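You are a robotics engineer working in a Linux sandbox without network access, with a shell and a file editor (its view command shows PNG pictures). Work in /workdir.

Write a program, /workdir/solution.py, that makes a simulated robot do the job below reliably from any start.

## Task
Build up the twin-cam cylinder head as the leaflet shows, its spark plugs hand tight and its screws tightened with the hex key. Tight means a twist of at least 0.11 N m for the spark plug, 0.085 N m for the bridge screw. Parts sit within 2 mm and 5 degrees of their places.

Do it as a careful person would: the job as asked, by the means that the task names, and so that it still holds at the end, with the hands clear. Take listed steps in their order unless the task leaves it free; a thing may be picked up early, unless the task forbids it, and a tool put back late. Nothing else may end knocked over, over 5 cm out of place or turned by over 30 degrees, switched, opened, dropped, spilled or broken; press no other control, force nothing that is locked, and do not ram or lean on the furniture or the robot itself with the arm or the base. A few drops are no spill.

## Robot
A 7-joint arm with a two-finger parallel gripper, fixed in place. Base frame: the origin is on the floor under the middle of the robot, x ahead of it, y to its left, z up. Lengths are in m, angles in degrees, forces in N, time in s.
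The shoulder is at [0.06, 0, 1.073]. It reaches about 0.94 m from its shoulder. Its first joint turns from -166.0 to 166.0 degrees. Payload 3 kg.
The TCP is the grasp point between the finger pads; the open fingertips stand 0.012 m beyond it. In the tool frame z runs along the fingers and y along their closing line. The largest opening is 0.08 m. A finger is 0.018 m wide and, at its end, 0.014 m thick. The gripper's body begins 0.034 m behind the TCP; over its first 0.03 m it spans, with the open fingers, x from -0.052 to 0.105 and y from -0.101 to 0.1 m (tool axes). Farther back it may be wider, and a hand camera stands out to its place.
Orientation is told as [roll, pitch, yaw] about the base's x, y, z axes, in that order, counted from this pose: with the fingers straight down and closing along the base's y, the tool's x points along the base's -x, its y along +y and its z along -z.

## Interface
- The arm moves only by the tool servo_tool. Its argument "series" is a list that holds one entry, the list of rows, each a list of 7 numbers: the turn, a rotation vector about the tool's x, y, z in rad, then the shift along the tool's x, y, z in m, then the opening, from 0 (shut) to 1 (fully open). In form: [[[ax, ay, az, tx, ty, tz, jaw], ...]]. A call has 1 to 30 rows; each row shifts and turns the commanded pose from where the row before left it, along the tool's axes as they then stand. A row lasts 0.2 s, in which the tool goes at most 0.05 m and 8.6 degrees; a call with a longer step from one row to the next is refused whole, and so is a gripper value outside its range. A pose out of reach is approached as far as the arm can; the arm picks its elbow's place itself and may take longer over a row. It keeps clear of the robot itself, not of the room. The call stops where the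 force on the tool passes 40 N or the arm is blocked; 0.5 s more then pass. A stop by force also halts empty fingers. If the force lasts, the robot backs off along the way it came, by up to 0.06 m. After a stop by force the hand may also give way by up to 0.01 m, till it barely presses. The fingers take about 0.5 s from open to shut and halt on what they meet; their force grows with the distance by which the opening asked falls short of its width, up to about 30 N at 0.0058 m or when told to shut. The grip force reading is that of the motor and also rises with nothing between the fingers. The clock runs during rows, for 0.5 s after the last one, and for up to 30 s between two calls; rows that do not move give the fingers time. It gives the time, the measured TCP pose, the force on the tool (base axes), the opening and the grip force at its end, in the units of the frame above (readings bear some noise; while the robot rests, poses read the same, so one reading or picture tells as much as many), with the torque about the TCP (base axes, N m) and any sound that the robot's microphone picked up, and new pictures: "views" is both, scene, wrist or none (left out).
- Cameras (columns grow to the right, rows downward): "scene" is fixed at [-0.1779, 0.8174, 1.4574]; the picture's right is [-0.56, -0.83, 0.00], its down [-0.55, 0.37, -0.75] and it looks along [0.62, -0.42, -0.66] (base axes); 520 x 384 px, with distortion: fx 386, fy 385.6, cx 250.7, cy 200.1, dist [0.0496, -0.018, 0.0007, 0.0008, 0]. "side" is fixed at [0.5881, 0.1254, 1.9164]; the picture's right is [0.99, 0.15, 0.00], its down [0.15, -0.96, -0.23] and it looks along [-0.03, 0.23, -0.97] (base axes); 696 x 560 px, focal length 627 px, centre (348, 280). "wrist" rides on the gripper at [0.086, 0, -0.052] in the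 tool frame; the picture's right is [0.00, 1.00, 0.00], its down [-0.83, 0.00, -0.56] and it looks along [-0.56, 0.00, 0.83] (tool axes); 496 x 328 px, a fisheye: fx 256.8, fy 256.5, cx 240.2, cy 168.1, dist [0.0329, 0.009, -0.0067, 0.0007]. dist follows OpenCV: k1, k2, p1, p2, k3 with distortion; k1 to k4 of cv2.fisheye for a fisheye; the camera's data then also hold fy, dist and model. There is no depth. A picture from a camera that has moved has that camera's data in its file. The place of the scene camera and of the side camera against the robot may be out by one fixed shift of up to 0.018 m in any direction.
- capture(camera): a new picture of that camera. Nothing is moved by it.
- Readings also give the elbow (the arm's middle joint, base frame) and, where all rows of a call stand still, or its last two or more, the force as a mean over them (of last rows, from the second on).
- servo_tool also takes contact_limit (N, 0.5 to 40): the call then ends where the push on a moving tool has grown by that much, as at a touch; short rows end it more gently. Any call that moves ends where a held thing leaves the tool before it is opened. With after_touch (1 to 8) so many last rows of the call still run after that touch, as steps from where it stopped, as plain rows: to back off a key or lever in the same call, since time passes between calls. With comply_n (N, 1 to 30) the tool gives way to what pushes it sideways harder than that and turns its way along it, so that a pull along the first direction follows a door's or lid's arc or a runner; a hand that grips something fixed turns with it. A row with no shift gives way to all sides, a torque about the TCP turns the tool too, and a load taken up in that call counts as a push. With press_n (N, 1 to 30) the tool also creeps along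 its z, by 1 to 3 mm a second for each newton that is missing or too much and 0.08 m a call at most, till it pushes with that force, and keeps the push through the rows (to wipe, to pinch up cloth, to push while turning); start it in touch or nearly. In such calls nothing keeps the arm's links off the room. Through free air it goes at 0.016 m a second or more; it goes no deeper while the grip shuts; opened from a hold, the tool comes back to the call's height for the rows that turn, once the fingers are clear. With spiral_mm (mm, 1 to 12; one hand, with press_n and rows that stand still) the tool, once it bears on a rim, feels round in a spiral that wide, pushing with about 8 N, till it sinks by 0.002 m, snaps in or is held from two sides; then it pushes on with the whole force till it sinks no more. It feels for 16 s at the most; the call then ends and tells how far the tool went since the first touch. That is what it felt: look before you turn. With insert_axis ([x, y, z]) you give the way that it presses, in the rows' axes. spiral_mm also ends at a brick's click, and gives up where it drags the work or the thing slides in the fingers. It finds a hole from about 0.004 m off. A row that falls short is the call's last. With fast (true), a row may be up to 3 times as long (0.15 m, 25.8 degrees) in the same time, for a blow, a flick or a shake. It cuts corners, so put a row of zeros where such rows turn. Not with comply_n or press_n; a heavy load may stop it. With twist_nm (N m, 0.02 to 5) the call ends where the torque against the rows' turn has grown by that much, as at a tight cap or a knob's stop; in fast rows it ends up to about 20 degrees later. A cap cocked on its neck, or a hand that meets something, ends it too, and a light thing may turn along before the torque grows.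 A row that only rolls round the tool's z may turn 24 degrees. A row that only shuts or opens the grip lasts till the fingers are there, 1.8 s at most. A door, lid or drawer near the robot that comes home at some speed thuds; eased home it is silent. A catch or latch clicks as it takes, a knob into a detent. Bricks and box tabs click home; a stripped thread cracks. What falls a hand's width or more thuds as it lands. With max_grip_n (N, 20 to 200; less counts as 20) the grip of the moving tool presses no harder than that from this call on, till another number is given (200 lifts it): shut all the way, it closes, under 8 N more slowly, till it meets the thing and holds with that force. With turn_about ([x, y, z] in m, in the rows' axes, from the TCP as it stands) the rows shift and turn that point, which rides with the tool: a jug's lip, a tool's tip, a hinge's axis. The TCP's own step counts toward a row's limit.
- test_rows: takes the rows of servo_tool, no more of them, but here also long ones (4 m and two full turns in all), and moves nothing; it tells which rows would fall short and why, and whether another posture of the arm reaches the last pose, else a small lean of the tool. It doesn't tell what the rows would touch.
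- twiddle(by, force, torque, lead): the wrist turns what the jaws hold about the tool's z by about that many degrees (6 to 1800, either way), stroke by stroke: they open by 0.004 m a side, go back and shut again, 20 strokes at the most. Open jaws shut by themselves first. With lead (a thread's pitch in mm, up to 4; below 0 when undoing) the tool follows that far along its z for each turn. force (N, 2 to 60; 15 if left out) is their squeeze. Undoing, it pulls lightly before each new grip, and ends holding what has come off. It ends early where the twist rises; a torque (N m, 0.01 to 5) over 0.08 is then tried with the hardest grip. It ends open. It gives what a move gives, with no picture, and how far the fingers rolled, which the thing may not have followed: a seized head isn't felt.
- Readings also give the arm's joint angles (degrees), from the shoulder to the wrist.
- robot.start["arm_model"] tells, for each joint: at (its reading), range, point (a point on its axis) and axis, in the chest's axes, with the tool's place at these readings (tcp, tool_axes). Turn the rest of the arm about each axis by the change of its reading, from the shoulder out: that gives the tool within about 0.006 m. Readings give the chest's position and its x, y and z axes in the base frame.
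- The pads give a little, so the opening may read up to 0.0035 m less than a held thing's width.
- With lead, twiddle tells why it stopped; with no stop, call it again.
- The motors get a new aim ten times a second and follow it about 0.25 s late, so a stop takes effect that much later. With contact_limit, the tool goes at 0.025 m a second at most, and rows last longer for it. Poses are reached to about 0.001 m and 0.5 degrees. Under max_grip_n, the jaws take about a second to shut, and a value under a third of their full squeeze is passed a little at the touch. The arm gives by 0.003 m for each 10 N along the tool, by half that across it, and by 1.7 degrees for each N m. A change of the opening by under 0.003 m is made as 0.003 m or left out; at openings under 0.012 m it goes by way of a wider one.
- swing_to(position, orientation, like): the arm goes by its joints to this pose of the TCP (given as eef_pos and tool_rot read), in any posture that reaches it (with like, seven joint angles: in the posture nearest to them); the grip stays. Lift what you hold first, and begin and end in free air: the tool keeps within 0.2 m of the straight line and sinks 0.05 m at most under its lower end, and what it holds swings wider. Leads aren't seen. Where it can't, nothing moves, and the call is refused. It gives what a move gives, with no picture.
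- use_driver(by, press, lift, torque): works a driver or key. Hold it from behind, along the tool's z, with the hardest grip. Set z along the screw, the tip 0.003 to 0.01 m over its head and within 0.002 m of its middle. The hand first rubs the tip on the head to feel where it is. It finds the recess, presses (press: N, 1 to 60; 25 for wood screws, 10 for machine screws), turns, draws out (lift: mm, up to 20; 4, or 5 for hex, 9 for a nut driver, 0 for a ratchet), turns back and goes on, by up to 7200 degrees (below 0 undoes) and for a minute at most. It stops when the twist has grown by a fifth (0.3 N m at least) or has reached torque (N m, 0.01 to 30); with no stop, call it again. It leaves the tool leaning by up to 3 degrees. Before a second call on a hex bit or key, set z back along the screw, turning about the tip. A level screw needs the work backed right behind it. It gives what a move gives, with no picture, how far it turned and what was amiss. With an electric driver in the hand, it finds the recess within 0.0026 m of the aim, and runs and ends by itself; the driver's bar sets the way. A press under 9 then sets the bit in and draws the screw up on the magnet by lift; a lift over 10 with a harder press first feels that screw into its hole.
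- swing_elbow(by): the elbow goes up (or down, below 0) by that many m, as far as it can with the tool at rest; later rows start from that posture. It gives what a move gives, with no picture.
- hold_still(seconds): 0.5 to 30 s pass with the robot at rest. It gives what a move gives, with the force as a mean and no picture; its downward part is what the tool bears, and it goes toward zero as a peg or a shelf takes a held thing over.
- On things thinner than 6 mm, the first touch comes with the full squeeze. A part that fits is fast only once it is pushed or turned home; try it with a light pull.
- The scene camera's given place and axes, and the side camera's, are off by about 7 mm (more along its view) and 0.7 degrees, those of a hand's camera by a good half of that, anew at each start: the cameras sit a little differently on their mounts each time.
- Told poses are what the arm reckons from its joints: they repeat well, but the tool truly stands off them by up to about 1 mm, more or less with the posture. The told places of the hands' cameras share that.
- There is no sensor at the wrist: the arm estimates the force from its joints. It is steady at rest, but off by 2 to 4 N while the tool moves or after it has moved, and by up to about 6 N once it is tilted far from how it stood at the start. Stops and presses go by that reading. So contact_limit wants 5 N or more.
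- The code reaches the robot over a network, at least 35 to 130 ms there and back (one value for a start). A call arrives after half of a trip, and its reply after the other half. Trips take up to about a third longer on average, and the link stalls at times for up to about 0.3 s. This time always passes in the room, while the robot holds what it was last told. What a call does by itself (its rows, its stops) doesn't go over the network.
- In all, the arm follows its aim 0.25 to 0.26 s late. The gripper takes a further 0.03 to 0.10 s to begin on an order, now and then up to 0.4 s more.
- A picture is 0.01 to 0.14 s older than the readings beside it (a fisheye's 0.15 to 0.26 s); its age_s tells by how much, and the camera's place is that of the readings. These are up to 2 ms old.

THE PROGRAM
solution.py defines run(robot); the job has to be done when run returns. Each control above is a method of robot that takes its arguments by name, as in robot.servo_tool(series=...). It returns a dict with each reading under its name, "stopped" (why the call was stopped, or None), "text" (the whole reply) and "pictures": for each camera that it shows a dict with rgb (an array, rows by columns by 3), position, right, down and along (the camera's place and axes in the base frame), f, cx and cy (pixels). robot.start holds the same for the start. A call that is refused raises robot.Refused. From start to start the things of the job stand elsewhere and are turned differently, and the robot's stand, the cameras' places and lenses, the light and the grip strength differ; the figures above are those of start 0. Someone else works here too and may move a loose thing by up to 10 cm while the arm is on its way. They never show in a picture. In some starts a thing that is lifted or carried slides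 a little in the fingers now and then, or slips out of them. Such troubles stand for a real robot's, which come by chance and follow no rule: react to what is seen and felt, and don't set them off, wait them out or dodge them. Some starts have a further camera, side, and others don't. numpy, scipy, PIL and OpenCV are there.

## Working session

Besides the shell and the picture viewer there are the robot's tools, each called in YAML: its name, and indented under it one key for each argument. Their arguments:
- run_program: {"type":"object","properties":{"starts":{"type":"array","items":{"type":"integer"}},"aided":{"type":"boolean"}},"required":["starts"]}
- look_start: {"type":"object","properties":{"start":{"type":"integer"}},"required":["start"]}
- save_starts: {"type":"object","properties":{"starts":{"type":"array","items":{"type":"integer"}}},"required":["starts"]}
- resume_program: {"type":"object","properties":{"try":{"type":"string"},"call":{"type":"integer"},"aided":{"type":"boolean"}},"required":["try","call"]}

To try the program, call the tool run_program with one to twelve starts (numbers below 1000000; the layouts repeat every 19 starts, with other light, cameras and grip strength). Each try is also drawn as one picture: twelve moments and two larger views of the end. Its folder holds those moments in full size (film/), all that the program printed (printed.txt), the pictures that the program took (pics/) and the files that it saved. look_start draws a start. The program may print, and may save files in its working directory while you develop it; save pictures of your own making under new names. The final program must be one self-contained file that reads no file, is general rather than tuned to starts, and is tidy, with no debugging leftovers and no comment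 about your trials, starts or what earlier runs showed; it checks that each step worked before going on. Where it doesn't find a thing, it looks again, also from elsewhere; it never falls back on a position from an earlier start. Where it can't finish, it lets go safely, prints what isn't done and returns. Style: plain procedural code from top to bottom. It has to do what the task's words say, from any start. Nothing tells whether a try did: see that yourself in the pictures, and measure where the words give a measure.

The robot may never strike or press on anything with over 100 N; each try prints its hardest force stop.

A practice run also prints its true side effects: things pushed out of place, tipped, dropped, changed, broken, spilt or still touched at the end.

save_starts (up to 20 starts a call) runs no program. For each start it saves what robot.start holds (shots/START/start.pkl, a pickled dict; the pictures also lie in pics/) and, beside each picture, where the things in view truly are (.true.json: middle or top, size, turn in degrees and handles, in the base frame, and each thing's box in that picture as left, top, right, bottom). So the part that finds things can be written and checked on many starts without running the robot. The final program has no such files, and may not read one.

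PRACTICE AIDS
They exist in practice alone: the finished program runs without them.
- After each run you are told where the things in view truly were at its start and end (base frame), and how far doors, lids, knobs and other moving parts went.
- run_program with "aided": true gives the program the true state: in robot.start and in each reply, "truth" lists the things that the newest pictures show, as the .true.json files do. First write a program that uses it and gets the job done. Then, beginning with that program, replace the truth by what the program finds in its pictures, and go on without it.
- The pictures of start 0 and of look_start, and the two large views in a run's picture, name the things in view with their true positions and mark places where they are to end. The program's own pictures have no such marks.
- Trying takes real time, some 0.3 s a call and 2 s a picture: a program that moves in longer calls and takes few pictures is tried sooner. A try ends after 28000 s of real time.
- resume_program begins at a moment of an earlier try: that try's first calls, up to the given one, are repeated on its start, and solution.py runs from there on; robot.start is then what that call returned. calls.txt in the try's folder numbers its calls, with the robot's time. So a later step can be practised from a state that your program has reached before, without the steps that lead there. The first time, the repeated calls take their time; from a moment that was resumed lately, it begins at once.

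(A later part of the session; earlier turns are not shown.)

run_program:
  starts: [236,237,238,239,240,241,242,243,244,245,246,253]

```text
start 236: the program ran to its end; ended at 3496 s after 1004 calls; force stops 0; side effects: none; picture: runs/051_start236/film.png
truly, at the start (base frame, m): large tappet middle [0.178, 0.667, 0.752], turned 35.0 degrees; large tappet middle [0.23, 0.63, 0.752], turned 92.0 degrees; large tappet middle [0.1, 0.568, 0.752], turned 7.0 degrees; large tappet middle [0.001, 0.736, 0.752], turned -62.0 degrees; small tappet middle [0.089, 0.642, 0.752], turned -172.0 degrees; small tappet middle [0.181, 0.765, 0.752], turned -34.0 degrees; small tappet middle [0.038, 0.612, 0.752], turned 150.0 degrees; small tappet middle [0.15, 0.61, 0.752], turned -106.0 degrees; inlet camshaft middle [0.319, 0.398, 0.759], turned 152.0 degrees; exhaust camshaft middle [0.352, 0.808, 0.776], turned -49.0 degrees; bearing bridge middle [0.592, 0.396, 0.749], turned 141.0 degrees; bearing bridge middle [0.655, 0.563, 0.749], turned 47.0 degrees; spark plug middle [0.741, 0.166, 0.75], turned -162.0 degrees; spark plug middle [0.698, 0.424, 0.75], turned -61.0 degrees; bridge screw middle [0.479, 0.33, 0.744], turned -78.0 degrees; bridge screw middle [0.625, 0.298, 0.744], turned 132.0 degrees
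truly, at the end (base frame, m): large tappet middle [0.514, 0.551, 0.819], turned -61.0 degrees; large tappet middle [0.455, 0.61, 0.819], turned 15.0 degrees; large tappet middle [0.48, 0.585, 0.819], turned -29.0 degrees; large tappet middle [0.539, 0.526, 0.819], turned 7.0 degrees; small tappet middle [0.394, 0.549, 0.819], turned -70.0 degrees; small tappet middle [0.453, 0.49, 0.819], turned 171.0 degrees; small tappet middle [0.478, 0.465, 0.819], turned 1.0 degrees; small tappet middle [0.419, 0.525, 0.819], turned 179.0 degrees; inlet camshaft middle [0.487, 0.578, 0.844], turned -45.0 degrees; exhaust camshaft middle [0.43, 0.513, 0.844], turned -45.0 degrees; bearing bridge middle [0.404, 0.6, 0.853], turned 135.0 degrees; bearing bridge middle [0.529, 0.475, 0.853], turned 135.0 degrees; spark plug middle [0.437, 0.567, 0.848], turned -80.0 degrees; spark plug middle [0.496, 0.508, 0.848], turned -142.0 degrees; bridge screw middle [0.574, 0.521, 0.853], turned -30.0 degrees; bridge screw middle [0.483, 0.43, 0.853], turned -60.0 degrees
222 Trying again: the large tappet has slipped out of the fingers
282 Trying again: the arm did not get there: stopped in row 2: the held thing left the tool; the commanded pose is now the measured one
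341 Trying again: the small tappet has slipped out of the fingers
705 Trying again: the screw has slipped out of the fingers
843 Trying again: the key has slipped out of the fingers
1004 end t=3496 cpu=462

start 237: the program ran to its end; ended at 2721 s after 798 calls; force stops 0; side effects: none; picture: runs/051_start237/film.png
truly, at the start (base frame, m): large tappet middle [0.91, 0.201, 0.752], turned -8.0 degrees; large tappet middle [0.492, 0.073, 0.752], turned -99.0 degrees; large tappet middle [0.577, 0.109, 0.752], turned 121.0 degrees; large tappet middle [0.493, -0.127, 0.752], turned 1.0 degrees; small tappet middle [0.585, 0.216, 0.752], turned 120.0 degrees; small tappet middle [0.577, -0.068, 0.752], turned 104.0 degrees; small tappet middle [0.552, 0.358, 0.752], turned 141.0 degrees; small tappet middle [0.782, 0.384, 0.752], turned 20.0 degrees; inlet camshaft middle [0.668, 0.062, 0.759], turned -4.0 degrees; exhaust camshaft middle [0.771, 0.217, 0.776], turned -90.0 degrees; bearing bridge middle [0.732, -0.271, 0.749], turned -80.0 degrees; bearing bridge middle [0.741, -0.359, 0.749], turned -108.0 degrees; spark plug middle [0.483, -0.322, 0.75], turned 28.0 degrees; spark plug middle [0.599, -0.251, 0.75], turned -115.0 degrees; bridge screw middle [0.704, -0.461, 0.744], turned -124.0 degrees; bridge screw middle [0.54, -0.539, 0.744], turned -126.0 degrees
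truly, at the end (base frame, m): large tappet middle [0.753, -0.16, 0.819], turned -48.0 degrees; large tappet middle [0.753, -0.125, 0.819], turned 83.0 degrees; large tappet middle [0.753, -0.076, 0.819], turned -37.0 degrees; large tappet middle [0.753, -0.041, 0.819], turned 94.0 degrees; small tappet middle [0.667, -0.076, 0.819], turned -139.0 degrees; small tappet middle [0.667, -0.125, 0.819], turned -77.0 degrees; small tappet middle [0.667, -0.041, 0.819], turned -30.0 degrees; small tappet middle [0.667, -0.16, 0.819], turned 142.0 degrees; inlet camshaft middle [0.753, -0.086, 0.844], turned -90.0 degrees; exhaust camshaft middle [0.667, -0.093, 0.844], turned -90.0 degrees; bearing bridge middle [0.71, -0.188, 0.853], turned -90.0 degrees; bearing bridge middle [0.71, -0.012, 0.853], turned 90.0 degrees; spark plug middle [0.71, -0.058, 0.848], turned 12.0 degrees; spark plug middle [0.71, -0.142, 0.848], turned 170.0 degrees; bridge screw middle [0.646, -0.188, 0.853], turned -102.0 degrees; bridge screw middle [0.646, -0.012, 0.853], turned 177.0 degrees
278 Trying again: the arm did not get there: stopped in row 2: the held thing left the tool; the commanded pose is now the measured one
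798 end t=2721 cpu=256

start 238: the program ran to its end; ended at 2433 s after 636 calls; force stops 1, the hardest at 40 N; side effects: none; picture: runs/051_start238/film.png
truly, at the start (base frame, m): large tappet middle [0.908, 0.156, 0.752], turned -150.0 degrees; large tappet middle [0.661, 0.338, 0.752], turned 156.0 degrees; large tappet middle [0.576, 0.028, 0.752], turned -129.0 degrees; large tappet middle [0.54, -0.091, 0.752], turned 99.0 degrees; small tappet middle [0.487, 0.097, 0.752], turned 34.0 degrees; small tappet middle [0.559, -0.026, 0.752], turned 169.0 degrees; small tappet middle [0.572, 0.091, 0.752], turned -32.0 degrees; small tappet middle [0.539, 0.215, 0.752], turned 82.0 degrees; inlet camshaft middle [0.671, 0.163, 0.776], turned -74.0 degrees; exhaust camshaft middle [0.749, 0.18, 0.776], turned -74.0 degrees; bearing bridge middle [0.816, -0.252, 0.749], turned -104.0 degrees; bearing bridge middle [0.76, -0.334, 0.749], turned -64.0 degrees; spark plug middle [0.641, -0.293, 0.75], turned 2.0 degrees; spark plug middle [0.584, -0.19, 0.75], turned -23.0 degrees; bridge screw middle [0.597, -0.586, 0.744], turned -122.0 degrees; bridge screw middle [0.709, -0.259, 0.744], turned -62.0 degrees
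truly, at the end (base frame, m): large tappet middle [0.753, -0.16, 0.819], turned -70.0 degrees; large tappet middle [0.753, -0.041, 0.819], turned 156.0 degrees; large tappet middle [0.753, -0.075, 0.819], turned 41.0 degrees; large tappet middle [0.753, -0.125, 0.819], turned 178.0 degrees; small tappet middle [0.667, -0.04, 0.819], turned 66.0 degrees; small tappet middle [0.667, -0.076, 0.819], turned -51.0 degrees; small tappet middle [0.667, -0.16, 0.819], turned 106.0 degrees; small tappet middle [0.667, -0.125, 0.819], turned -138.0 degrees; inlet camshaft middle [0.753, -0.086, 0.844], turned -90.0 degrees; exhaust camshaft middle [0.667, -0.093, 0.844], turned -90.0 degrees; bearing bridge middle [0.71, -0.188, 0.853], turned 90.0 degrees; bearing bridge middle [0.71, -0.012, 0.853], turned 90.0 degrees; spark plug middle [0.71, -0.058, 0.848], turned 15.0 degrees; spark plug middle [0.71, -0.142, 0.848], turned 172.0 degrees; bridge screw middle [0.646, -0.188, 0.853], turned -166.0 degrees; bridge screw middle [0.774, -0.188, 0.853], turned 177.0 degrees
636 end t=2432 cpu=259

start 239: the program ran to its end; ended at 1084 s after 354 calls; force stops 0; side effects: ch inlet tappet1 on the floor; picture: runs/051_start239/film.png
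truly, at the start (base frame, m): large tappet middle [0.372, 0.334, 0.752], turned -62.0 degrees; large tappet middle [0.119, 0.493, 0.752], turned 177.0 degrees; large tappet middle [0.126, 0.662, 0.752], turned -102.0 degrees; large tappet middle [0.281, 0.471, 0.752], turned -101.0 degrees; small tappet middle [0.179, 0.517, 0.752], turned -17.0 degrees; small tappet middle [0.5, 0.606, 0.752], turned -177.0 degrees; small tappet middle [0.228, 0.44, 0.752], turned 95.0 degrees; small tappet middle [0.396, 0.257, 0.752], turned 3.0 degrees; inlet camshaft middle [0.302, 0.561, 0.776], turned -51.0 degrees; exhaust camshaft middle [0.368, 0.607, 0.776], turned -51.0 degrees; bearing bridge middle [0.713, 0.324, 0.749], turned -19.0 degrees; bearing bridge middle [0.811, 0.266, 0.749], turned 110.0 degrees; spark plug middle [0.448, 0.202, 0.75], turned -81.0 degrees; spark plug middle [0.513, 0.244, 0.75], turned -118.0 degrees; bridge screw middle [0.426, 0.3, 0.744], turned -89.0 degrees; bridge screw middle [0.792, 0.006, 0.744], turned -178.0 degrees
truly, at the end (base frame, m): large tappet middle [0.306, 1.78, 0.015], turned -177.0 degrees; large tappet middle [0.525, 0.469, 0.819], turned -109.0 degrees; large tappet middle [0.585, 0.409, 0.819], turned 63.0 degrees; large tappet middle [0.55, 0.444, 0.819], turned 46.0 degrees; small tappet middle [0.179, 0.517, 0.752], turned -17.0 degrees; small tappet middle [0.5, 0.606, 0.752], turned -177.0 degrees; small tappet middle [0.228, 0.44, 0.752], turned 95.0 degrees; small tappet middle [0.396, 0.257, 0.752], turned 3.0 degrees; inlet camshaft middle [0.302, 0.561, 0.776], turned -51.0 degrees; exhaust camshaft middle [0.368, 0.607, 0.776], turned -51.0 degrees; bearing bridge middle [0.713, 0.324, 0.749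], turned -19.0 degrees; bearing bridge middle [0.811, 0.266, 0.749], turned 110.0 degrees; spark plug middle [0.508, 0.426, 0.848], turned -68.0 degrees; spark plug middle [0.567, 0.367, 0.848], turned -155.0 degrees; bridge screw middle [0.426, 0.3, 0.744], turned -89.0 degrees; bridge screw middle [0.792, 0.006, 0.744], turned -178.0 degrees
77 Trying again: the arm did not get there: stopped in row 2: the held thing left the tool; the commanded pose is now the measured one
236 Trying again: the large tappet has slipped out of the fingers
353 Stopped: no large tappet is to be found
354 Not done: large tappet, 1 not fitted and 0 not known to be tight
354 Not done: small tappet, 4 not fitted and 0 not known to be tight
354 Not done: inlet cam, 1 not fitted and 0 not known to be tight
354 Not done: exhaust cam, 1 not fitted and 0 not known to be tight
354 Not done: bridge, 2 not fitted and 0 not known to be tight
354 Not done: screw, 4 not fitted and 0 not known to be tight
354 end t=1084 cpu=172

start 240: the program ran to its end; ended at 2373 s after 652 calls; force stops 1, the hardest at 40 N; side effects: none; picture: runs/051_start240/film.png
truly, at the start (base frame, m): large tappet middle [0.216, 0.418, 0.752], turned 61.0 degrees; large tappet middle [0.179, 0.554, 0.752], turned 26.0 degrees; large tappet middle [0.153, 0.638, 0.752], turned -10.0 degrees; large tappet middle [0.616, 0.522, 0.752], turned -113.0 degrees; small tappet middle [0.303, 0.416, 0.752], turned -176.0 degrees; small tappet middle [0.323, 0.323, 0.752], turned -178.0 degrees; small tappet middle [0.53, 0.617, 0.752], turned -99.0 degrees; small tappet middle [0.29, 0.477, 0.752], turned 169.0 degrees; inlet camshaft middle [0.322, 0.574, 0.776], turned -52.0 degrees; exhaust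 camshaft middle [0.389, 0.618, 0.776], turned -52.0 degrees; bearing bridge middle [0.692, 0.426, 0.749], turned -154.0 degrees; bearing bridge middle [0.535, 0.09, 0.749], turned 57.0 degrees; spark plug middle [0.64, 0.316, 0.752], turned -83.0 degrees; spark plug middle [0.467, 0.181, 0.75], turned 142.0 degrees; bridge screw middle [0.4, 0.331, 0.744], turned -152.0 degrees; bridge screw middle [0.632, -0.03, 0.744], turned -89.0 degrees
truly, at the end (base frame, m): large tappet middle [0.55, 0.444, 0.819], turned -74.0 degrees; large tappet middle [0.585, 0.409, 0.819], turned -1.0 degrees; large tappet middle [0.526, 0.469, 0.819], turned -35.0 degrees; large tappet middle [0.61, 0.384, 0.819], turned 133.0 degrees; small tappet middle [0.524, 0.348, 0.819], turned -71.0 degrees; small tappet middle [0.465, 0.408, 0.819], turned -144.0 degrees; small tappet middle [0.549, 0.324, 0.819], turned -24.0 degrees; small tappet middle [0.49, 0.383, 0.819], turned -58.0 degrees; inlet camshaft middle [0.559, 0.436, 0.844], turned -45.0 degrees; exhaust camshaft middle [0.502, 0.371, 0.844], turned -45.0 degrees; bearing bridge middle [0.599, 0.334, 0.853], turned -46.0 degrees; bearing bridge middle [0.475, 0.458, 0.853], turned -45.0 degrees; spark plug middle [0.567, 0.366, 0.848], turned -144.0 degrees; spark plug middle [0.508, 0.426, 0.848], turned 66.0 degrees; bridge screw middle [0.645, 0.379, 0.853], turned -95.0 degrees; bridge screw middle [0.43, 0.413, 0.853], turned -65.0 degrees
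652 end t=2373 cpu=225

start 241: the program ran to its end; ended at 2160 s after 566 calls; force stops 1, the hardest at 40 N; side effects: none; picture: runs/051_start241/film.png
truly, at the start (base frame, m): large tappet middle [0.489, 0.507, 0.752], turned 161.0 degrees; large tappet middle [0.156, 0.441, 0.752], turned -132.0 degrees; large tappet middle [0.272, 0.236, 0.752], turned -39.0 degrees; large tappet middle [0.066, 0.529, 0.752], turned -6.0 degrees; small tappet middle [-0.007, 0.488, 0.752], turned -30.0 degrees; small tappet middle [0.288, 0.652, 0.752], turned 153.0 degrees; small tappet middle [0.27, 0.352, 0.752], turned -64.0 degrees; small tappet middle [0.186, 0.322, 0.752], turned 42.0 degrees; inlet camshaft middle [0.196, 0.508, 0.776], turned -41.0 degrees; exhaust camshaft middle [0.253, 0.564, 0.776], turned -41.0 degrees; bearing bridge middle [0.6, 0.164, 0.749], turned 7.0 degrees; bearing bridge middle [0.763, 0.198, 0.749], turned 9.0 degrees; spark plug middle [0.376, 0.13, 0.75], turned 29.0 degrees; spark plug middle [0.512, -0.039, 0.75], turned 42.0 degrees; bridge screw middle [0.533, 0.403, 0.748], turned 69.0 degrees; bridge screw middle [0.402, 0.174, 0.744], turned -170.0 degrees
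truly, at the end (base frame, m): large tappet middle [0.539, 0.314, 0.819], turned 103.0 degrees; large tappet middle [0.48, 0.373, 0.819], turned 3.0 degrees; large tappet middle [0.514, 0.339, 0.819], turned 36.0 degrees; large tappet middle [0.455, 0.398, 0.819], turned -61.0 degrees; small tappet middle [0.394, 0.337, 0.819], turned 85.0 degrees; small tappet middle [0.454, 0.278, 0.819], turned -51.0 degrees; small tappet middle [0.419, 0.312, 0.819], turned 121.0 degrees; small tappet middle [0.478, 0.253, 0.819], turned -82.0 degrees; inlet camshaft middle [0.488, 0.365, 0.844], turned -45.0 degrees; exhaust camshaft middle [0.431, 0.3, 0.844], turned -45.0 degrees; bearing bridge middle [0.404, 0.388, 0.853], turned 135.0 degrees; bearing bridge middle [0.529, 0.263, 0.853], turned -45.0 degrees; spark plug middle [0.437, 0.355, 0.848], turned 176.0 degrees; spark plug middle [0.496, 0.296, 0.848], turned -163.0 degrees; bridge screw middle [0.574, 0.309, 0.853], turned -111.0 degrees; bridge screw middle [0.45, 0.433, 0.853], turned -23.0 degrees
566 end t=2160 cpu=197

start 242: the program ran to its end; ended at 2359 s after 646 calls; force stops 0; side effects: none; picture: runs/051_start242/film.png
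truly, at the start (base frame, m): large tappet middle [0.392, 0.581, 0.752], turned 96.0 degrees; large tappet middle [0.35, 0.314, 0.752], turned 71.0 degrees; large tappet middle [0.341, 0.741, 0.752], turned -120.0 degrees; large tappet middle [0.339, 0.528, 0.752], turned 64.0 degrees; small tappet middle [0.404, 0.7, 0.752], turned -10.0 degrees; small tappet middle [0.704, 0.561, 0.752], turned 20.0 degrees; small tappet middle [0.383, 0.419, 0.752], turned 115.0 degrees; small tappet middle [0.355, 0.625, 0.752], turned -1.0 degrees; inlet camshaft middle [0.532, 0.618, 0.776], turned -85.0 degrees; exhaust camshaft middle [0.612, 0.619, 0.776], turned -85.0 degrees; bearing bridge middle [0.394, -0.196, 0.749], turned 85.0 degrees; bearing bridge middle [0.701, -0.012, 0.749], turned 163.0 degrees; spark plug middle [0.619, 0.112, 0.75], turned -174.0 degrees; spark plug middle [0.387, 0.211, 0.75], turned 90.0 degrees; bridge screw middle [0.718, 0.235, 0.744], turned 21.0 degrees; bridge screw middle [0.481, 0.137, 0.744], turned -171.0 degrees
truly, at the end (base frame, m): large tappet middle [0.603, 0.359, 0.819], turned 136.0 degrees; large tappet middle [0.603, 0.275, 0.819], turned 20.0 degrees; large tappet middle [0.603, 0.241, 0.819], turned -12.0 degrees; large tappet middle [0.603, 0.325, 0.819], turned 45.0 degrees; small tappet middle [0.517, 0.359, 0.819], turned -80.0 degrees; small tappet middle [0.517, 0.24, 0.819], turned 59.0 degrees; small tappet middle [0.517, 0.325, 0.819], turned -174.0 degrees; small tappet middle [0.517, 0.276, 0.819], turned 80.0 degrees; inlet camshaft middle [0.603, 0.313, 0.844], turned -90.0 degrees; exhaust camshaft middle [0.517, 0.308, 0.844], turned -90.0 degrees; bearing bridge middle [0.56, 0.212, 0.853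], turned -90.0 degrees; bearing bridge middle [0.56, 0.388, 0.853], turned 90.0 degrees; spark plug middle [0.56, 0.342, 0.848], turned -116.0 degrees; spark plug middle [0.56, 0.258, 0.848], turned 162.0 degrees; bridge screw middle [0.624, 0.212, 0.853], turned -111.0 degrees; bridge screw middle [0.624, 0.388, 0.853], turned -63.0 degrees
646 end t=2359 cpu=224

start 243: the program ran to its end; ended at 2356 s after 648 calls; force stops 0; side effects: none; picture: runs/051_start243/film.png
truly, at the start (base frame, m): large tappet middle [0.45, 0.129, 0.752], turned 5.0 degrees; large tappet middle [0.526, 0.06, 0.752], turned 159.0 degrees; large tappet middle [0.538, 0.231, 0.752], turned 114.0 degrees; large tappet middle [0.545, 0.175, 0.752], turned -140.0 degrees; small tappet middle [0.482, -0.075, 0.752], turned 13.0 degrees; small tappet middle [0.5, 0.329, 0.752], turned 117.0 degrees; small tappet middle [0.583, 0.088, 0.752], turned -8.0 degrees; small tappet middle [0.429, -0.251, 0.752], turned 40.0 degrees; inlet camshaft middle [0.645, 0.134, 0.776], turned -89.0 degrees; exhaust camshaft middle [0.83, 0.197, 0.758], turned -94.0 degrees; bearing bridge middle [0.499, -0.196, 0.749], turned 11.0 degrees; bearing bridge middle [0.732, -0.396, 0.749], turned -63.0 degrees; spark plug middle [0.447, -0.446, 0.75], turned -159.0 degrees; spark plug middle [0.61, -0.4, 0.75], turned 8.0 degrees; bridge screw middle [0.659, -0.304, 0.744], turned -163.0 degrees; bridge screw middle [0.83, -0.143, 0.744], turned -78.0 degrees
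truly, at the end (base frame, m): large tappet middle [0.703, -0.174, 0.819], turned -24.0 degrees; large tappet middle [0.703, -0.126, 0.819], turned -31.0 degrees; large tappet middle [0.703, -0.091, 0.819], turned 5.0 degrees; large tappet middle [0.703, -0.21, 0.819], turned -10.0 degrees; small tappet middle [0.617, -0.209, 0.819], turned -58.0 degrees; small tappet middle [0.617, -0.091, 0.819], turned 140.0 degrees; small tappet middle [0.617, -0.175, 0.819], turned -49.0 degrees; small tappet middle [0.617, -0.126, 0.819], turned -118.0 degrees; inlet camshaft middle [0.703, -0.136, 0.844], turned -90.0 degrees; exhaust camshaft middle [0.617, -0.143, 0.844], turned -90.0 degrees; bearing bridge middle [0.66, -0.238, 0.853], turned 90.0 degrees; bearing bridge middle [0.66, -0.062, 0.853], turned -90.0 degrees; spark plug middle [0.66, -0.108, 0.848], turned 19.0 degrees; spark plug middle [0.66, -0.192, 0.848], turned 174.0 degrees; bridge screw middle [0.724, -0.062, 0.853], turned -80.0 degrees; bridge screw middle [0.724, -0.238, 0.853], turned -55.0 degrees
648 end t=2356 cpu=212

start 244: the program ran to its end; ended at 2679 s after 717 calls; force stops 0; side effects: none; picture: runs/051_start244/film.png
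truly, at the start (base frame, m): large tappet middle [0.229, 0.493, 0.752], turned -58.0 degrees; large tappet middle [0.148, 0.494, 0.752], turned 127.0 degrees; large tappet middle [0.439, 0.178, 0.752], turned 142.0 degrees; large tappet middle [0.305, 0.513, 0.752], turned 67.0 degrees; small tappet middle [0.466, 0.259, 0.752], turned -177.0 degrees; small tappet middle [0.409, 0.412, 0.752], turned 77.0 degrees; small tappet middle [0.342, 0.312, 0.752], turned -109.0 degrees; small tappet middle [0.234, 0.608, 0.752], turned 56.0 degrees; inlet camshaft middle [0.404, 0.55, 0.776], turned -28.0 degrees; exhaust camshaft middle [0.447, 0.618, 0.776], turned -28.0 degrees; bearing bridge middle [0.811, 0.313, 0.749], turned 46.0 degrees; bearing bridge middle [0.766, 0.136, 0.749], turned 27.0 degrees; spark plug middle [0.884, 0.177, 0.75], turned -122.0 degrees; spark plug middle [0.743, 0.269, 0.75], turned 125.0 degrees; bridge screw middle [0.491, 0.195, 0.744], turned -94.0 degrees; bridge screw middle [0.47, 0.315, 0.748], turned -10.0 degrees
truly, at the end (base frame, m): large tappet middle [0.621, 0.373, 0.819], turned 158.0 degrees; large tappet middle [0.596, 0.398, 0.819], turned 103.0 degrees; large tappet middle [0.656, 0.338, 0.819], turned 129.0 degrees; large tappet middle [0.68, 0.314, 0.819], turned -178.0 degrees; small tappet middle [0.62, 0.253, 0.819], turned -122.0 degrees; small tappet middle [0.56, 0.312, 0.819], turned -147.0 degrees; small tappet middle [0.595, 0.277, 0.819], turned 175.0 degrees; small tappet middle [0.536, 0.337, 0.819], turned 10.0 degrees; inlet camshaft middle [0.629, 0.366, 0.844], turned -45.0 degrees; exhaust camshaft middle [0.572, 0.301, 0.844], turned -45.0 degrees; bearing bridge middle [0.67, 0.263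, 0.853], turned -45.0 degrees; bearing bridge middle [0.546, 0.388, 0.853], turned -45.0 degrees; spark plug middle [0.578, 0.355, 0.848], turned 179.0 degrees; spark plug middle [0.638, 0.296, 0.848], turned -144.0 degrees; bridge screw middle [0.501, 0.342, 0.853], turned -133.0 degrees; bridge screw middle [0.716, 0.308, 0.853], turned -149.0 degrees
717 end t=2679 cpu=281

start 245: the program ran to its end; ended at 2148 s after 592 calls; force stops 0; side effects: none; picture: runs/051_start245/film.png
truly, at the start (base frame, m): large tappet middle [0.135, 0.526, 0.752], turned -132.0 degrees; large tappet middle [0.048, 0.518, 0.752], turned -93.0 degrees; large tappet middle [-0.056, 0.599, 0.752], turned -40.0 degrees; large tappet middle [0.335, 0.8, 0.752], turned -174.0 degrees; small tappet middle [0.067, 0.62, 0.752], turned 123.0 degrees; small tappet middle [0.31, 0.609, 0.752], turned -87.0 degrees; small tappet middle [0.137, 0.455, 0.752], turned 6.0 degrees; small tappet middle [0.261, 0.366, 0.752], turned -162.0 degrees; inlet camshaft middle [0.155, 0.669, 0.776], turned -42.0 degrees; exhaust camshaft middle [0.213, 0.725, 0.776], turned -42.0 degrees; bearing bridge middle [0.584, 0.301, 0.749], turned 118.0 degrees; bearing bridge middle [0.546, 0.195, 0.749], turned -132.0 degrees; spark plug middle [0.356, 0.278, 0.75], turned 79.0 degrees; spark plug middle [0.639, 0.069, 0.75], turned 179.0 degrees; bridge screw middle [0.754, 0.293, 0.744], turned -136.0 degrees; bridge screw middle [0.295, 0.254, 0.744], turned -111.0 degrees
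truly, at the end (base frame, m): large tappet middle [0.444, 0.48, 0.819], turned 173.0 degrees; large tappet middle [0.409, 0.514, 0.819], turned 132.0 degrees; large tappet middle [0.385, 0.539, 0.819], turned 36.0 degrees; large tappet middle [0.469, 0.455, 0.819], turned -139.0 degrees; small tappet middle [0.348, 0.454, 0.819], turned -2.0 degrees; small tappet middle [0.408, 0.394, 0.819], turned 140.0 degrees; small tappet middle [0.323, 0.479, 0.819], turned 120.0 degrees; small tappet middle [0.383, 0.419, 0.819], turned 72.0 degrees; inlet camshaft middle [0.417, 0.507, 0.844], turned -45.0 degrees; exhaust camshaft middle [0.36, 0.442, 0.844], turned -45.0 degrees; bearing bridge middle [0.458, 0.405, 0.853], turned -45.0 degrees; bearing bridge middle [0.334, 0.529, 0.853], turned -45.0 degrees; spark plug middle [0.426, 0.437, 0.848], turned -140.0 degrees; spark plug middle [0.366, 0.496, 0.848], turned -54.0 degrees; bridge screw middle [0.288, 0.484, 0.853], turned -111.0 degrees; bridge screw middle [0.379, 0.574, 0.853], turned -52.0 degrees
592 end t=2148 cpu=174

start 246: the program ran to its end; ended at 1972 s after 499 calls; force stops 0; side effects: none; picture: runs/051_start246/film.png
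truly, at the start (base frame, m): large tappet middle [0.921, 0.118, 0.752], turned 145.0 degrees; large tappet middle [0.576, -0.002, 0.752], turned 156.0 degrees; large tappet middle [0.584, 0.168, 0.752], turned 69.0 degrees; large tappet middle [0.842, -0.01, 0.752], turned -91.0 degrees; small tappet middle [0.492, 0.157, 0.752], turned 54.0 degrees; small tappet middle [0.589, 0.114, 0.752], turned 85.0 degrees; small tappet middle [0.492, -0.016, 0.752], turned -83.0 degrees; small tappet middle [0.499, 0.271, 0.752], turned -91.0 degrees; inlet camshaft middle [0.69, 0.188, 0.776], turned -90.0 degrees; exhaust camshaft middle [0.58, 0.339, 0.758], turned -80.0 degrees; bearing bridge middle [0.744, -0.281, 0.749], turned 88.0 degrees; bearing bridge middle [0.56, -0.162, 0.749], turned 156.0 degrees; spark plug middle [0.481, -0.331, 0.75], turned -25.0 degrees; spark plug middle [0.545, -0.557, 0.75], turned -141.0 degrees; bridge screw middle [0.725, -0.382, 0.744], turned -34.0 degrees; bridge screw middle [0.497, -0.448, 0.744], turned -167.0 degrees
truly, at the end (base frame, m): large tappet middle [1.014, 0.091, 0.752], turned 152.0 degrees; large tappet middle [0.753, -0.076, 0.819], turned -33.0 degrees; large tappet middle [0.753, -0.041, 0.819], turned 30.0 degrees; large tappet middle [0.753, -0.125, 0.819], turned -1.0 degrees; small tappet middle [0.492, 0.157, 0.752], turned 54.0 degrees; small tappet middle [0.589, 0.114, 0.752], turned 85.0 degrees; small tappet middle [0.492, -0.016, 0.752], turned -83.0 degrees; small tappet middle [0.499, 0.271, 0.752], turned -91.0 degrees; inlet camshaft middle [0.69, 0.188, 0.776], turned -90.0 degrees; exhaust camshaft middle [0.58, 0.339, 0.758], turned -80.0 degrees; bearing bridge middle [0.744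, -0.281, 0.749], turned 88.0 degrees; bearing bridge middle [0.56, -0.162, 0.749], turned 156.0 degrees; spark plug middle [0.71, -0.058, 0.848], turned 120.0 degrees; spark plug middle [0.71, -0.142, 0.848], turned 171.0 degrees; bridge screw middle [0.725, -0.382, 0.744], turned -34.0 degrees; bridge screw middle [0.497, -0.448, 0.744], turned -167.0 degrees
420 Trying again: the large tappet lies where neither the hand nor the key gets at it
426 Trying again: the large tappet lies where neither the hand nor the key gets at it
432 Trying again: the large tappet lies where neither the hand nor the key gets at it
438 Trying again: the large tappet lies where neither the hand nor the key gets at it
444 Trying again: the large tappet lies where neither the hand nor the key gets at it
450 Trying again: the large tappet lies where neither the hand nor the key gets at it
456 Trying again: the large tappet lies where neither the hand nor the key gets at it
462 Trying again: the large tappet lies where neither the hand nor the key gets at it
468 Trying again: the large tappet lies where neither the hand nor the key gets at it
474 Trying again: the large tappet lies where neither the hand nor the key gets at it
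474 Stopped: a step failed again and again
499 Not done: large tappet, 1 not fitted and 0 not known to be tight
499 Not done: small tappet, 4 not fitted and 0 not known to be tight
499 Not done: inlet cam, 1 not fitted and 0 not known to be tight
499 Not done: exhaust cam, 1 not fitted and 0 not known to be tight
499 Not done: bridge, 2 not fitted and 0 not known to be tight
499 Not done: screw, 4 not fitted and 0 not known to be tight
499 end t=1972 cpu=1194

start 253: the program ran to its end; ended at 2838 s after 728 calls; force stops 0; side effects: none; picture: runs/051_start253/film.png
truly, at the start (base frame, m): large tappet middle [-0.002, 0.774, 0.752], turned 58.0 degrees; large tappet middle [0.0, 0.614, 0.752], turned -48.0 degrees; large tappet middle [0.116, 0.53, 0.752], turned -4.0 degrees; large tappet middle [0.289, 0.369, 0.752], turned 97.0 degrees; small tappet middle [0.17, 0.468, 0.752], turned 35.0 degrees; small tappet middle [0.009, 0.519, 0.752], turned -141.0 degrees; small tappet middle [0.064, 0.727, 0.752], turned 97.0 degrees; small tappet middle [0.096, 0.469, 0.752], turned -155.0 degrees; inlet camshaft middle [0.527, 0.561, 0.759], turned 138.0 degrees; exhaust camshaft middle [0.327, 0.736, 0.758], turned -48.0 degrees; bearing bridge middle [0.543, 0.304, 0.749], turned 59.0 degrees; bearing bridge middle [0.479, 0.267, 0.749], turned -137.0 degrees; spark plug middle [0.45, 0.093, 0.75], turned -143.0 degrees; spark plug middle [0.675, 0.094, 0.75], turned -111.0 degrees; bridge screw middle [0.387, 0.354, 0.752], turned -36.0 degrees; bridge screw middle [0.648, 0.437, 0.744], turned 22.0 degrees
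truly, at the end (base frame, m): large tappet middle [0.444, 0.48, 0.819], turned -86.0 degrees; large tappet middle [0.409, 0.514, 0.819], turned -113.0 degrees; large tappet middle [0.384, 0.539, 0.819], turned 132.0 degrees; large tappet middle [0.468, 0.455, 0.819], turned -148.0 degrees; small tappet middle [0.323, 0.478, 0.819], turned 168.0 degrees; small tappet middle [0.408, 0.394, 0.819], turned 125.0 degrees; small tappet middle [0.348, 0.454, 0.819], turned -97.0 degrees; small tappet middle [0.383, 0.419, 0.819], turned -19.0 degrees; inlet camshaft middle [0.417, 0.506, 0.844], turned -45.0 degrees; exhaust camshaft middle [0.36, 0.442, 0.844], turned -45.0 degrees; bearing bridge middle [0.333, 0.529, 0.853], turned -45.0 degrees; bearing bridge middle [0.458, 0.405, 0.853], turned -45.0 degrees; spark plug middle [0.366, 0.496, 0.848], turned -79.0 degrees; spark plug middle [0.426, 0.437, 0.848], turned -140.0 degrees; bridge screw middle [0.503, 0.45, 0.853], turned 116.0 degrees; bridge screw middle [0.379, 0.574, 0.853], turned 81.0 degrees
728 end t=2838 cpu=287
```

```bash
cd /workdir; sed -n 230,240p runs/051_start239/all.txt | cut -c1-250; W=150 dev/lg 051_start239 226 260 'refit\|forget\|best_pick\|recover\|search'; echo; grep -n "FOUND large" runs/051_start246/log.txt;  W=150 dev/lg 051_start246 150 425 'refit\|forget\|best_pick\|look_round\|recover\|search' | tail -42
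```

```text
230 servo_tool 775.2 <-72.2 -161.9 -11.2|-0.05 -0.17 -0.98> rot [ 0.1 10.3 30.2] F [0.1 0.5 0.9] T [0.1, -0.04, 0.21] open 80.0 g 0.0 J [ 32  18  13 139  -2  33  17] {'views': 'wrist'} 4 
231 servo_tool 776.6 <-72.2 -161.9 -11.2|-0.05 -0.17 -0.98> rot [ 0.1 10.3 30.2] F [0.1 0.8 1.1] T [0.07, -0.05, 0.22] open 37.3 g 0.0 J [ 32  18  13 139  -2  33  17] {} 3 
232 servo_tool 777.4 <-71.8 -160.1 -17.4|-0.04 -0.17 -0.99> rot [-0.2  9.8 30.2] F [-0.5  1.1  1. ] T [-0.22, -0.02, 0.24] open 37.3 g 0.0 J [ 33  19  12 138  -3  32  18] {} 1 
233 servo_tool 780.8 <-72.0 -161.3 -56.9|-0.05 -0.17 -0.98> rot [ 0.1 10.3 30.1] F [0.4 2.1 1.3] T [-0.28, -0.07, 0.36] open 37.3 g 0.0 J [ 34  26  11 137  -5  28  19] {'contact_limit': 6} 14 
234 servo_tool 782.1 <-72.0 -161.3 -56.9|-0.05 -0.17 -0.98> rot [ 0.1 10.3 29.6] F [0.  1.  1.3] T [-0.15, 0.02, 0.32] open 28.6 g 43.0 J [ 34  26  11 137  -5  28  19] {} 3 
235 servo_tool 783.1 <-72.2 -162.2 -32.1|-0.05 -0.17 -0.98> rot [ 0.1 10.3 29.7] F [0.3 0.6 0.3] T [-0.05, -0.05, -0.1] open 28.6 g 43.1 J [ 33  22  12 138  -4  31  18] {} 2 
236 servo_tool 784.4 <-43.3 -102.7 54.0|-0.08 -0.15 -0.99> rot [-0.5  9.7 13.2] F [ 0.3  0.3 -0.2] T [-0.15, 0.04, -0.17] open 0.0 g 30.9 J [ 31  16  11 128   2  45  28] {} 14 stopped in row 4: the held thing left the tool; the commanded pose is now 
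237 servo_tool 785.8 <-43.2 -102.5 54.0|-0.08 -0.15 -0.99> rot [-0.5  9.7 13.4] F [0.1 0.1 0.6] T [-0.09, -0.22, -0.15] open 37.0 g 0.0 J [ 31  16  11 128   2  45  28] {} 3 
238 servo_tool 788.0 <-36.3 -96.4 70.5|-0.01 -0.34 -0.94> rot [-0.1 19.8 43.1] F [-0.7  0.9  1.1] T [0.02, 0.02, 0.13] open 37.0 g 0.1 J [ 30  21  14 117  -5  63   4] {} 7 heard: thud, thud, thud, thud
239 servo_tool 789.6 <-36.3 -96.4 70.5|-0.01 -0.34 -0.94> rot [-0.1 19.8 43.1] F [-0.6  1.   1.2] T [0.02, 0.03, 0.14] open 79.9 g 0.1 J [ 30  21  14 117  -5  63   4] {'views': 'wrist'} 4 heard: thud, thud, thud, thud
240 servo_tool 795.7 <-48.7 -56.8 62.3|-0.01 -0.00 -1.00> rot [  -0.3   -0.2 -136.1] F [1.3 0.5 1.1] T [-0.14, 0.0, 0.02] open 79.9 g 0.1 J [   5   23   39  124  -22   40 -165] {} 27 
 226 768 lower -> 0.002911 <24.6 43.3 21.3|0 0 -1> off [0.3 0.1 2.9]
 228 770 press_home -> -8.859e-05 
 228 770 install large tappet <59.5 43.0 -14.6|0 0 1> 0.004 0.0106
 228 770 approach large tappet<-73.1 -161.3 -81.9|0 0 1> <-73.0 -160.8 -56.8|-0.05 -0.17 -0.98> 0.037 
 233 781 lower -> -2.762e-05 <-72.0 -161.3 -56.9|-0.05 -0.17 -0.98> off [-0.1 -0.6 -0. ]
 234 782 grasp -> None grip(use 0 w 30) n3 open 28.6
 235 783 insert <60.0 43.1 14.5|-0.17 -0.03 -0.98> 0.0106
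 236 784 * servo_tool <-43.3 -102.7 54.0|-0.08 -0.15 -0.99> stopped in row 4: the held thing left the tool; the commanded pose is now the measured one
 236 784 PRINT Trying again: the large tappet has slipped out of the fingers
 237 786 find_again large tappet<-43.1 -102.6 -94.0|-0.01 0 1>
 237 786 look_round [0.433 0.354 0.74 ] large tappet<-43.1 -102.6 -94.0|-0.01 0 1>
 259 847 second_look -> True 
 259 847 press_home large tappet<58.7 41.9 -14.6|0.03 0.07 1> <59.5 43.0 -14.6|0 0 1>

50:  51   108      FOUND large tappet<-89.5 132.5 -81.8|0.00 0.00 1.00> 
54:  51   108      FOUND large tappet<-268.8 -125.7 -81.9|0.00 0.00 1.00> 
58:  51   108      FOUND large tappet<-98.9 -134.1 -81.9|0.00 0.00 1.00> 
62:  51   108      FOUND large tappet<-218.4 211.7 -81.8|0.00 -0.00 1.00> 
234: 151   578              FOUND large tappet<-230.1 294.4 -82.1|-0.00 -0.00 1.00> 
251: 168   624              FOUND large tappet<-280.0 -147.0 -81.9|0.00 0.00 1.00> 
309: 241   802              FOUND large tappet<-203.7 295.7 -82.0|0.00 0.00 1.00> 
339: 253   845              FOUND large tappet<-189.5 296.7 -82.0|-0.00 -0.00 1.00> 
392: 291   994              FOUND large tappet<-177.5 296.7 -82.1|-0.00 0.00 1.00> 
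453: 330  1144              FOUND large tappet<-178.9 296.6 -82.2|0.00 0.00 1.00> 
483: 344  1195              FOUND large tappet<-184.3 299.4 -82.2|-0.00 0.00 1.00> 
495: 356  1246              FOUND large tappet<-192.9 304.0 -82.2|0.00 0.00 1.00> 
531: 394  1402              FOUND large tappet<-191.6 304.5 -82.2|0.00 0.00 1.00> 
558: 420  1515              FOUND large tappet<-191.4 304.2 -82.0|0.00 -0.00 1.00> 
577: 426  1559              FOUND large tappet<-191.3 304.3 -82.1|0.00 -0.00 1.00> 
596: 432  1603              FOUND large tappet<-191.5 304.4 -82.1|-0.00 -0.00 1.00> 
615: 438  1648              FOUND large tappet<-191.2 304.4 -82.1|-0.00 -0.00 1.00> 
634: 444  1692              FOUND large tappet<-191.5 304.3 -82.1|0.00 -0.00 1.00> 
653: 450  1736              FOUND large tappet<-191.6 304.3 -82.1|-0.00 -0.00 1.00> 
672: 456  1781              FOUND large tappet<-191.4 304.4 -82.1|0.00 -0.00 1.00> 
691: 462  1825              FOUND large tappet<-191.4 304.3 -82.0|0.00 -0.00 1.00> 
710: 468  1870              FOUND large tappet<-191.5 304.3 -82.1|-0.00 -0.00 1.00> 
729: 474  1914              FOUND large tappet<-191.4 304.5 -82.1|-0.00 -0.00 1.00> 
 356 1246 FOUND large tappet<-192.9 304.0 -82.2|0 0 1> 
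 358 1252 gauge -> 0.0003287 cam358 held-nominal [ 0.1 -0.1 -0.3]
 358 1252 plan_stroke -> {gain=0.003} 
 358 1252 put_aside
 358 1252 stow <238.8 -145.3 29.1|0.13 0.22 -0.97>
 358 1252 insert <238.8 -145.3 29.1|0.13 0.22 -0.97> 0.011 block<274.2 -144.8 -81.8|0 0 1>
 360 1278 gauge -> 0.0001153 cam360 held-nominal [ 0.3 -0.2 -0.4]
 364 1285 lower -> 0.0004778 <237.5 -146.2 29.4|0.12 0.20 -0.97> off [0.3 0.1 0.5]
 373 1309 plan_drag -> {cost=inf} 
 373 1309 rake large tappet ..
 373 1309 plan_stroke -> {gain=0.02578 thing=large tappet<-192.9 304.0 -82.2|0 0 1> tools=[<-205.7 237.8 -0.9|-0.06 0.67 -0.74> <-198.7 225.7 -0.9|-0.
 373 1309 approach key<240.6 -136.5 28.5|0.05 0.09 0.99> <240.8 -136.2 31.5|-0.05 -0.09 -0.99> 0.0235 
 379 1346 lower -> -0.0009527 <240.2 -135.7 30.5|-0.05 -0.09 -0.99> off [-0.5 0.3 -1. ]
 380 1347 grasp -> None grip(use 0 w 16) n0 open 17.0
 384 1359 gauge -> 0.0002735 cam384 held-nominal [ 1.2 -0.2 -1.8]
 384 1359 plan_stroke -> {gain=0.00632 thing=large tappet<-192.9 304.0 -82.2|0 0 1> tools=[<-205.9 234.8 -1.5|-0.06 0.66 -0.74> <-200.2 229.1 -1.5|-0.
 386 1386 lower -> -0.0001484 <-205.4 234.0 -1.7|-0.06 0.66 -0.75> off [-0.8 -0.4 -0.1]
 388 1388 find_again large tappet<-192.1 304.0 -82.2|0 0 1>
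 394 1402 FOUND large tappet<-191.6 304.5 -82.2|0 0 1> 
 396 1408 gauge -> 4.815e-05 cam396 held-nominal [ 1.4 -0.3 -2. ]
 396 1408 plan_stroke -> {gain=0.003} 
 396 1408 put_aside
 396 1408 stow <177.9 -146.4 32.4|0 0 -1>
 396 1408 insert <177.9 -146.4 32.4|0 0 -1> 0.011 block<272.8 -146.2 -81.7|0 0 1>
 398 1432 gauge -> 0.0001793 cam398 held-nominal [ 1.6 -0.3 -2.4]
 405 1442 lower -> 0.001229 <176.5 -143.0 31.2|0 0 -1> off [ 0.2 -0.2 1.2]
 414 1467 plan_drag -> {cost=inf} 
 414 1467 rake large tappet ..
 414 1467 plan_stroke -> {gain=0.003} 
 414 1467 plan_stroke -> {gain=0.003} 
 414 1467 plan_stroke -> {gain=0.003} 
 414 1467 plan_stroke -> {gain=0.003} 
 414 1467 find_again large tappet<-191.6 304.5 -82.2|0 0 1>
 420 1515 FOUND large tappet<-191.4 304.2 -82.0|0 0 1> 
 420 1515 PRINT Trying again: the large tappet lies where neither the hand nor the key gets at it
 420 1515 plan_drag -> {cost=inf} 
 420 1515 rake large tappet ..
 420 1515 plan_stroke -> {gain=0.003} 
 420 1515 plan_stroke -> {gain=0.003} 
 420 1515 plan_stroke -> {gain=0.003} 
 420 1515 plan_stroke -> {gain=0.003} 
 420 1515 find_again large tappet<-191.4 304.2 -82.0|0 0 1>
```

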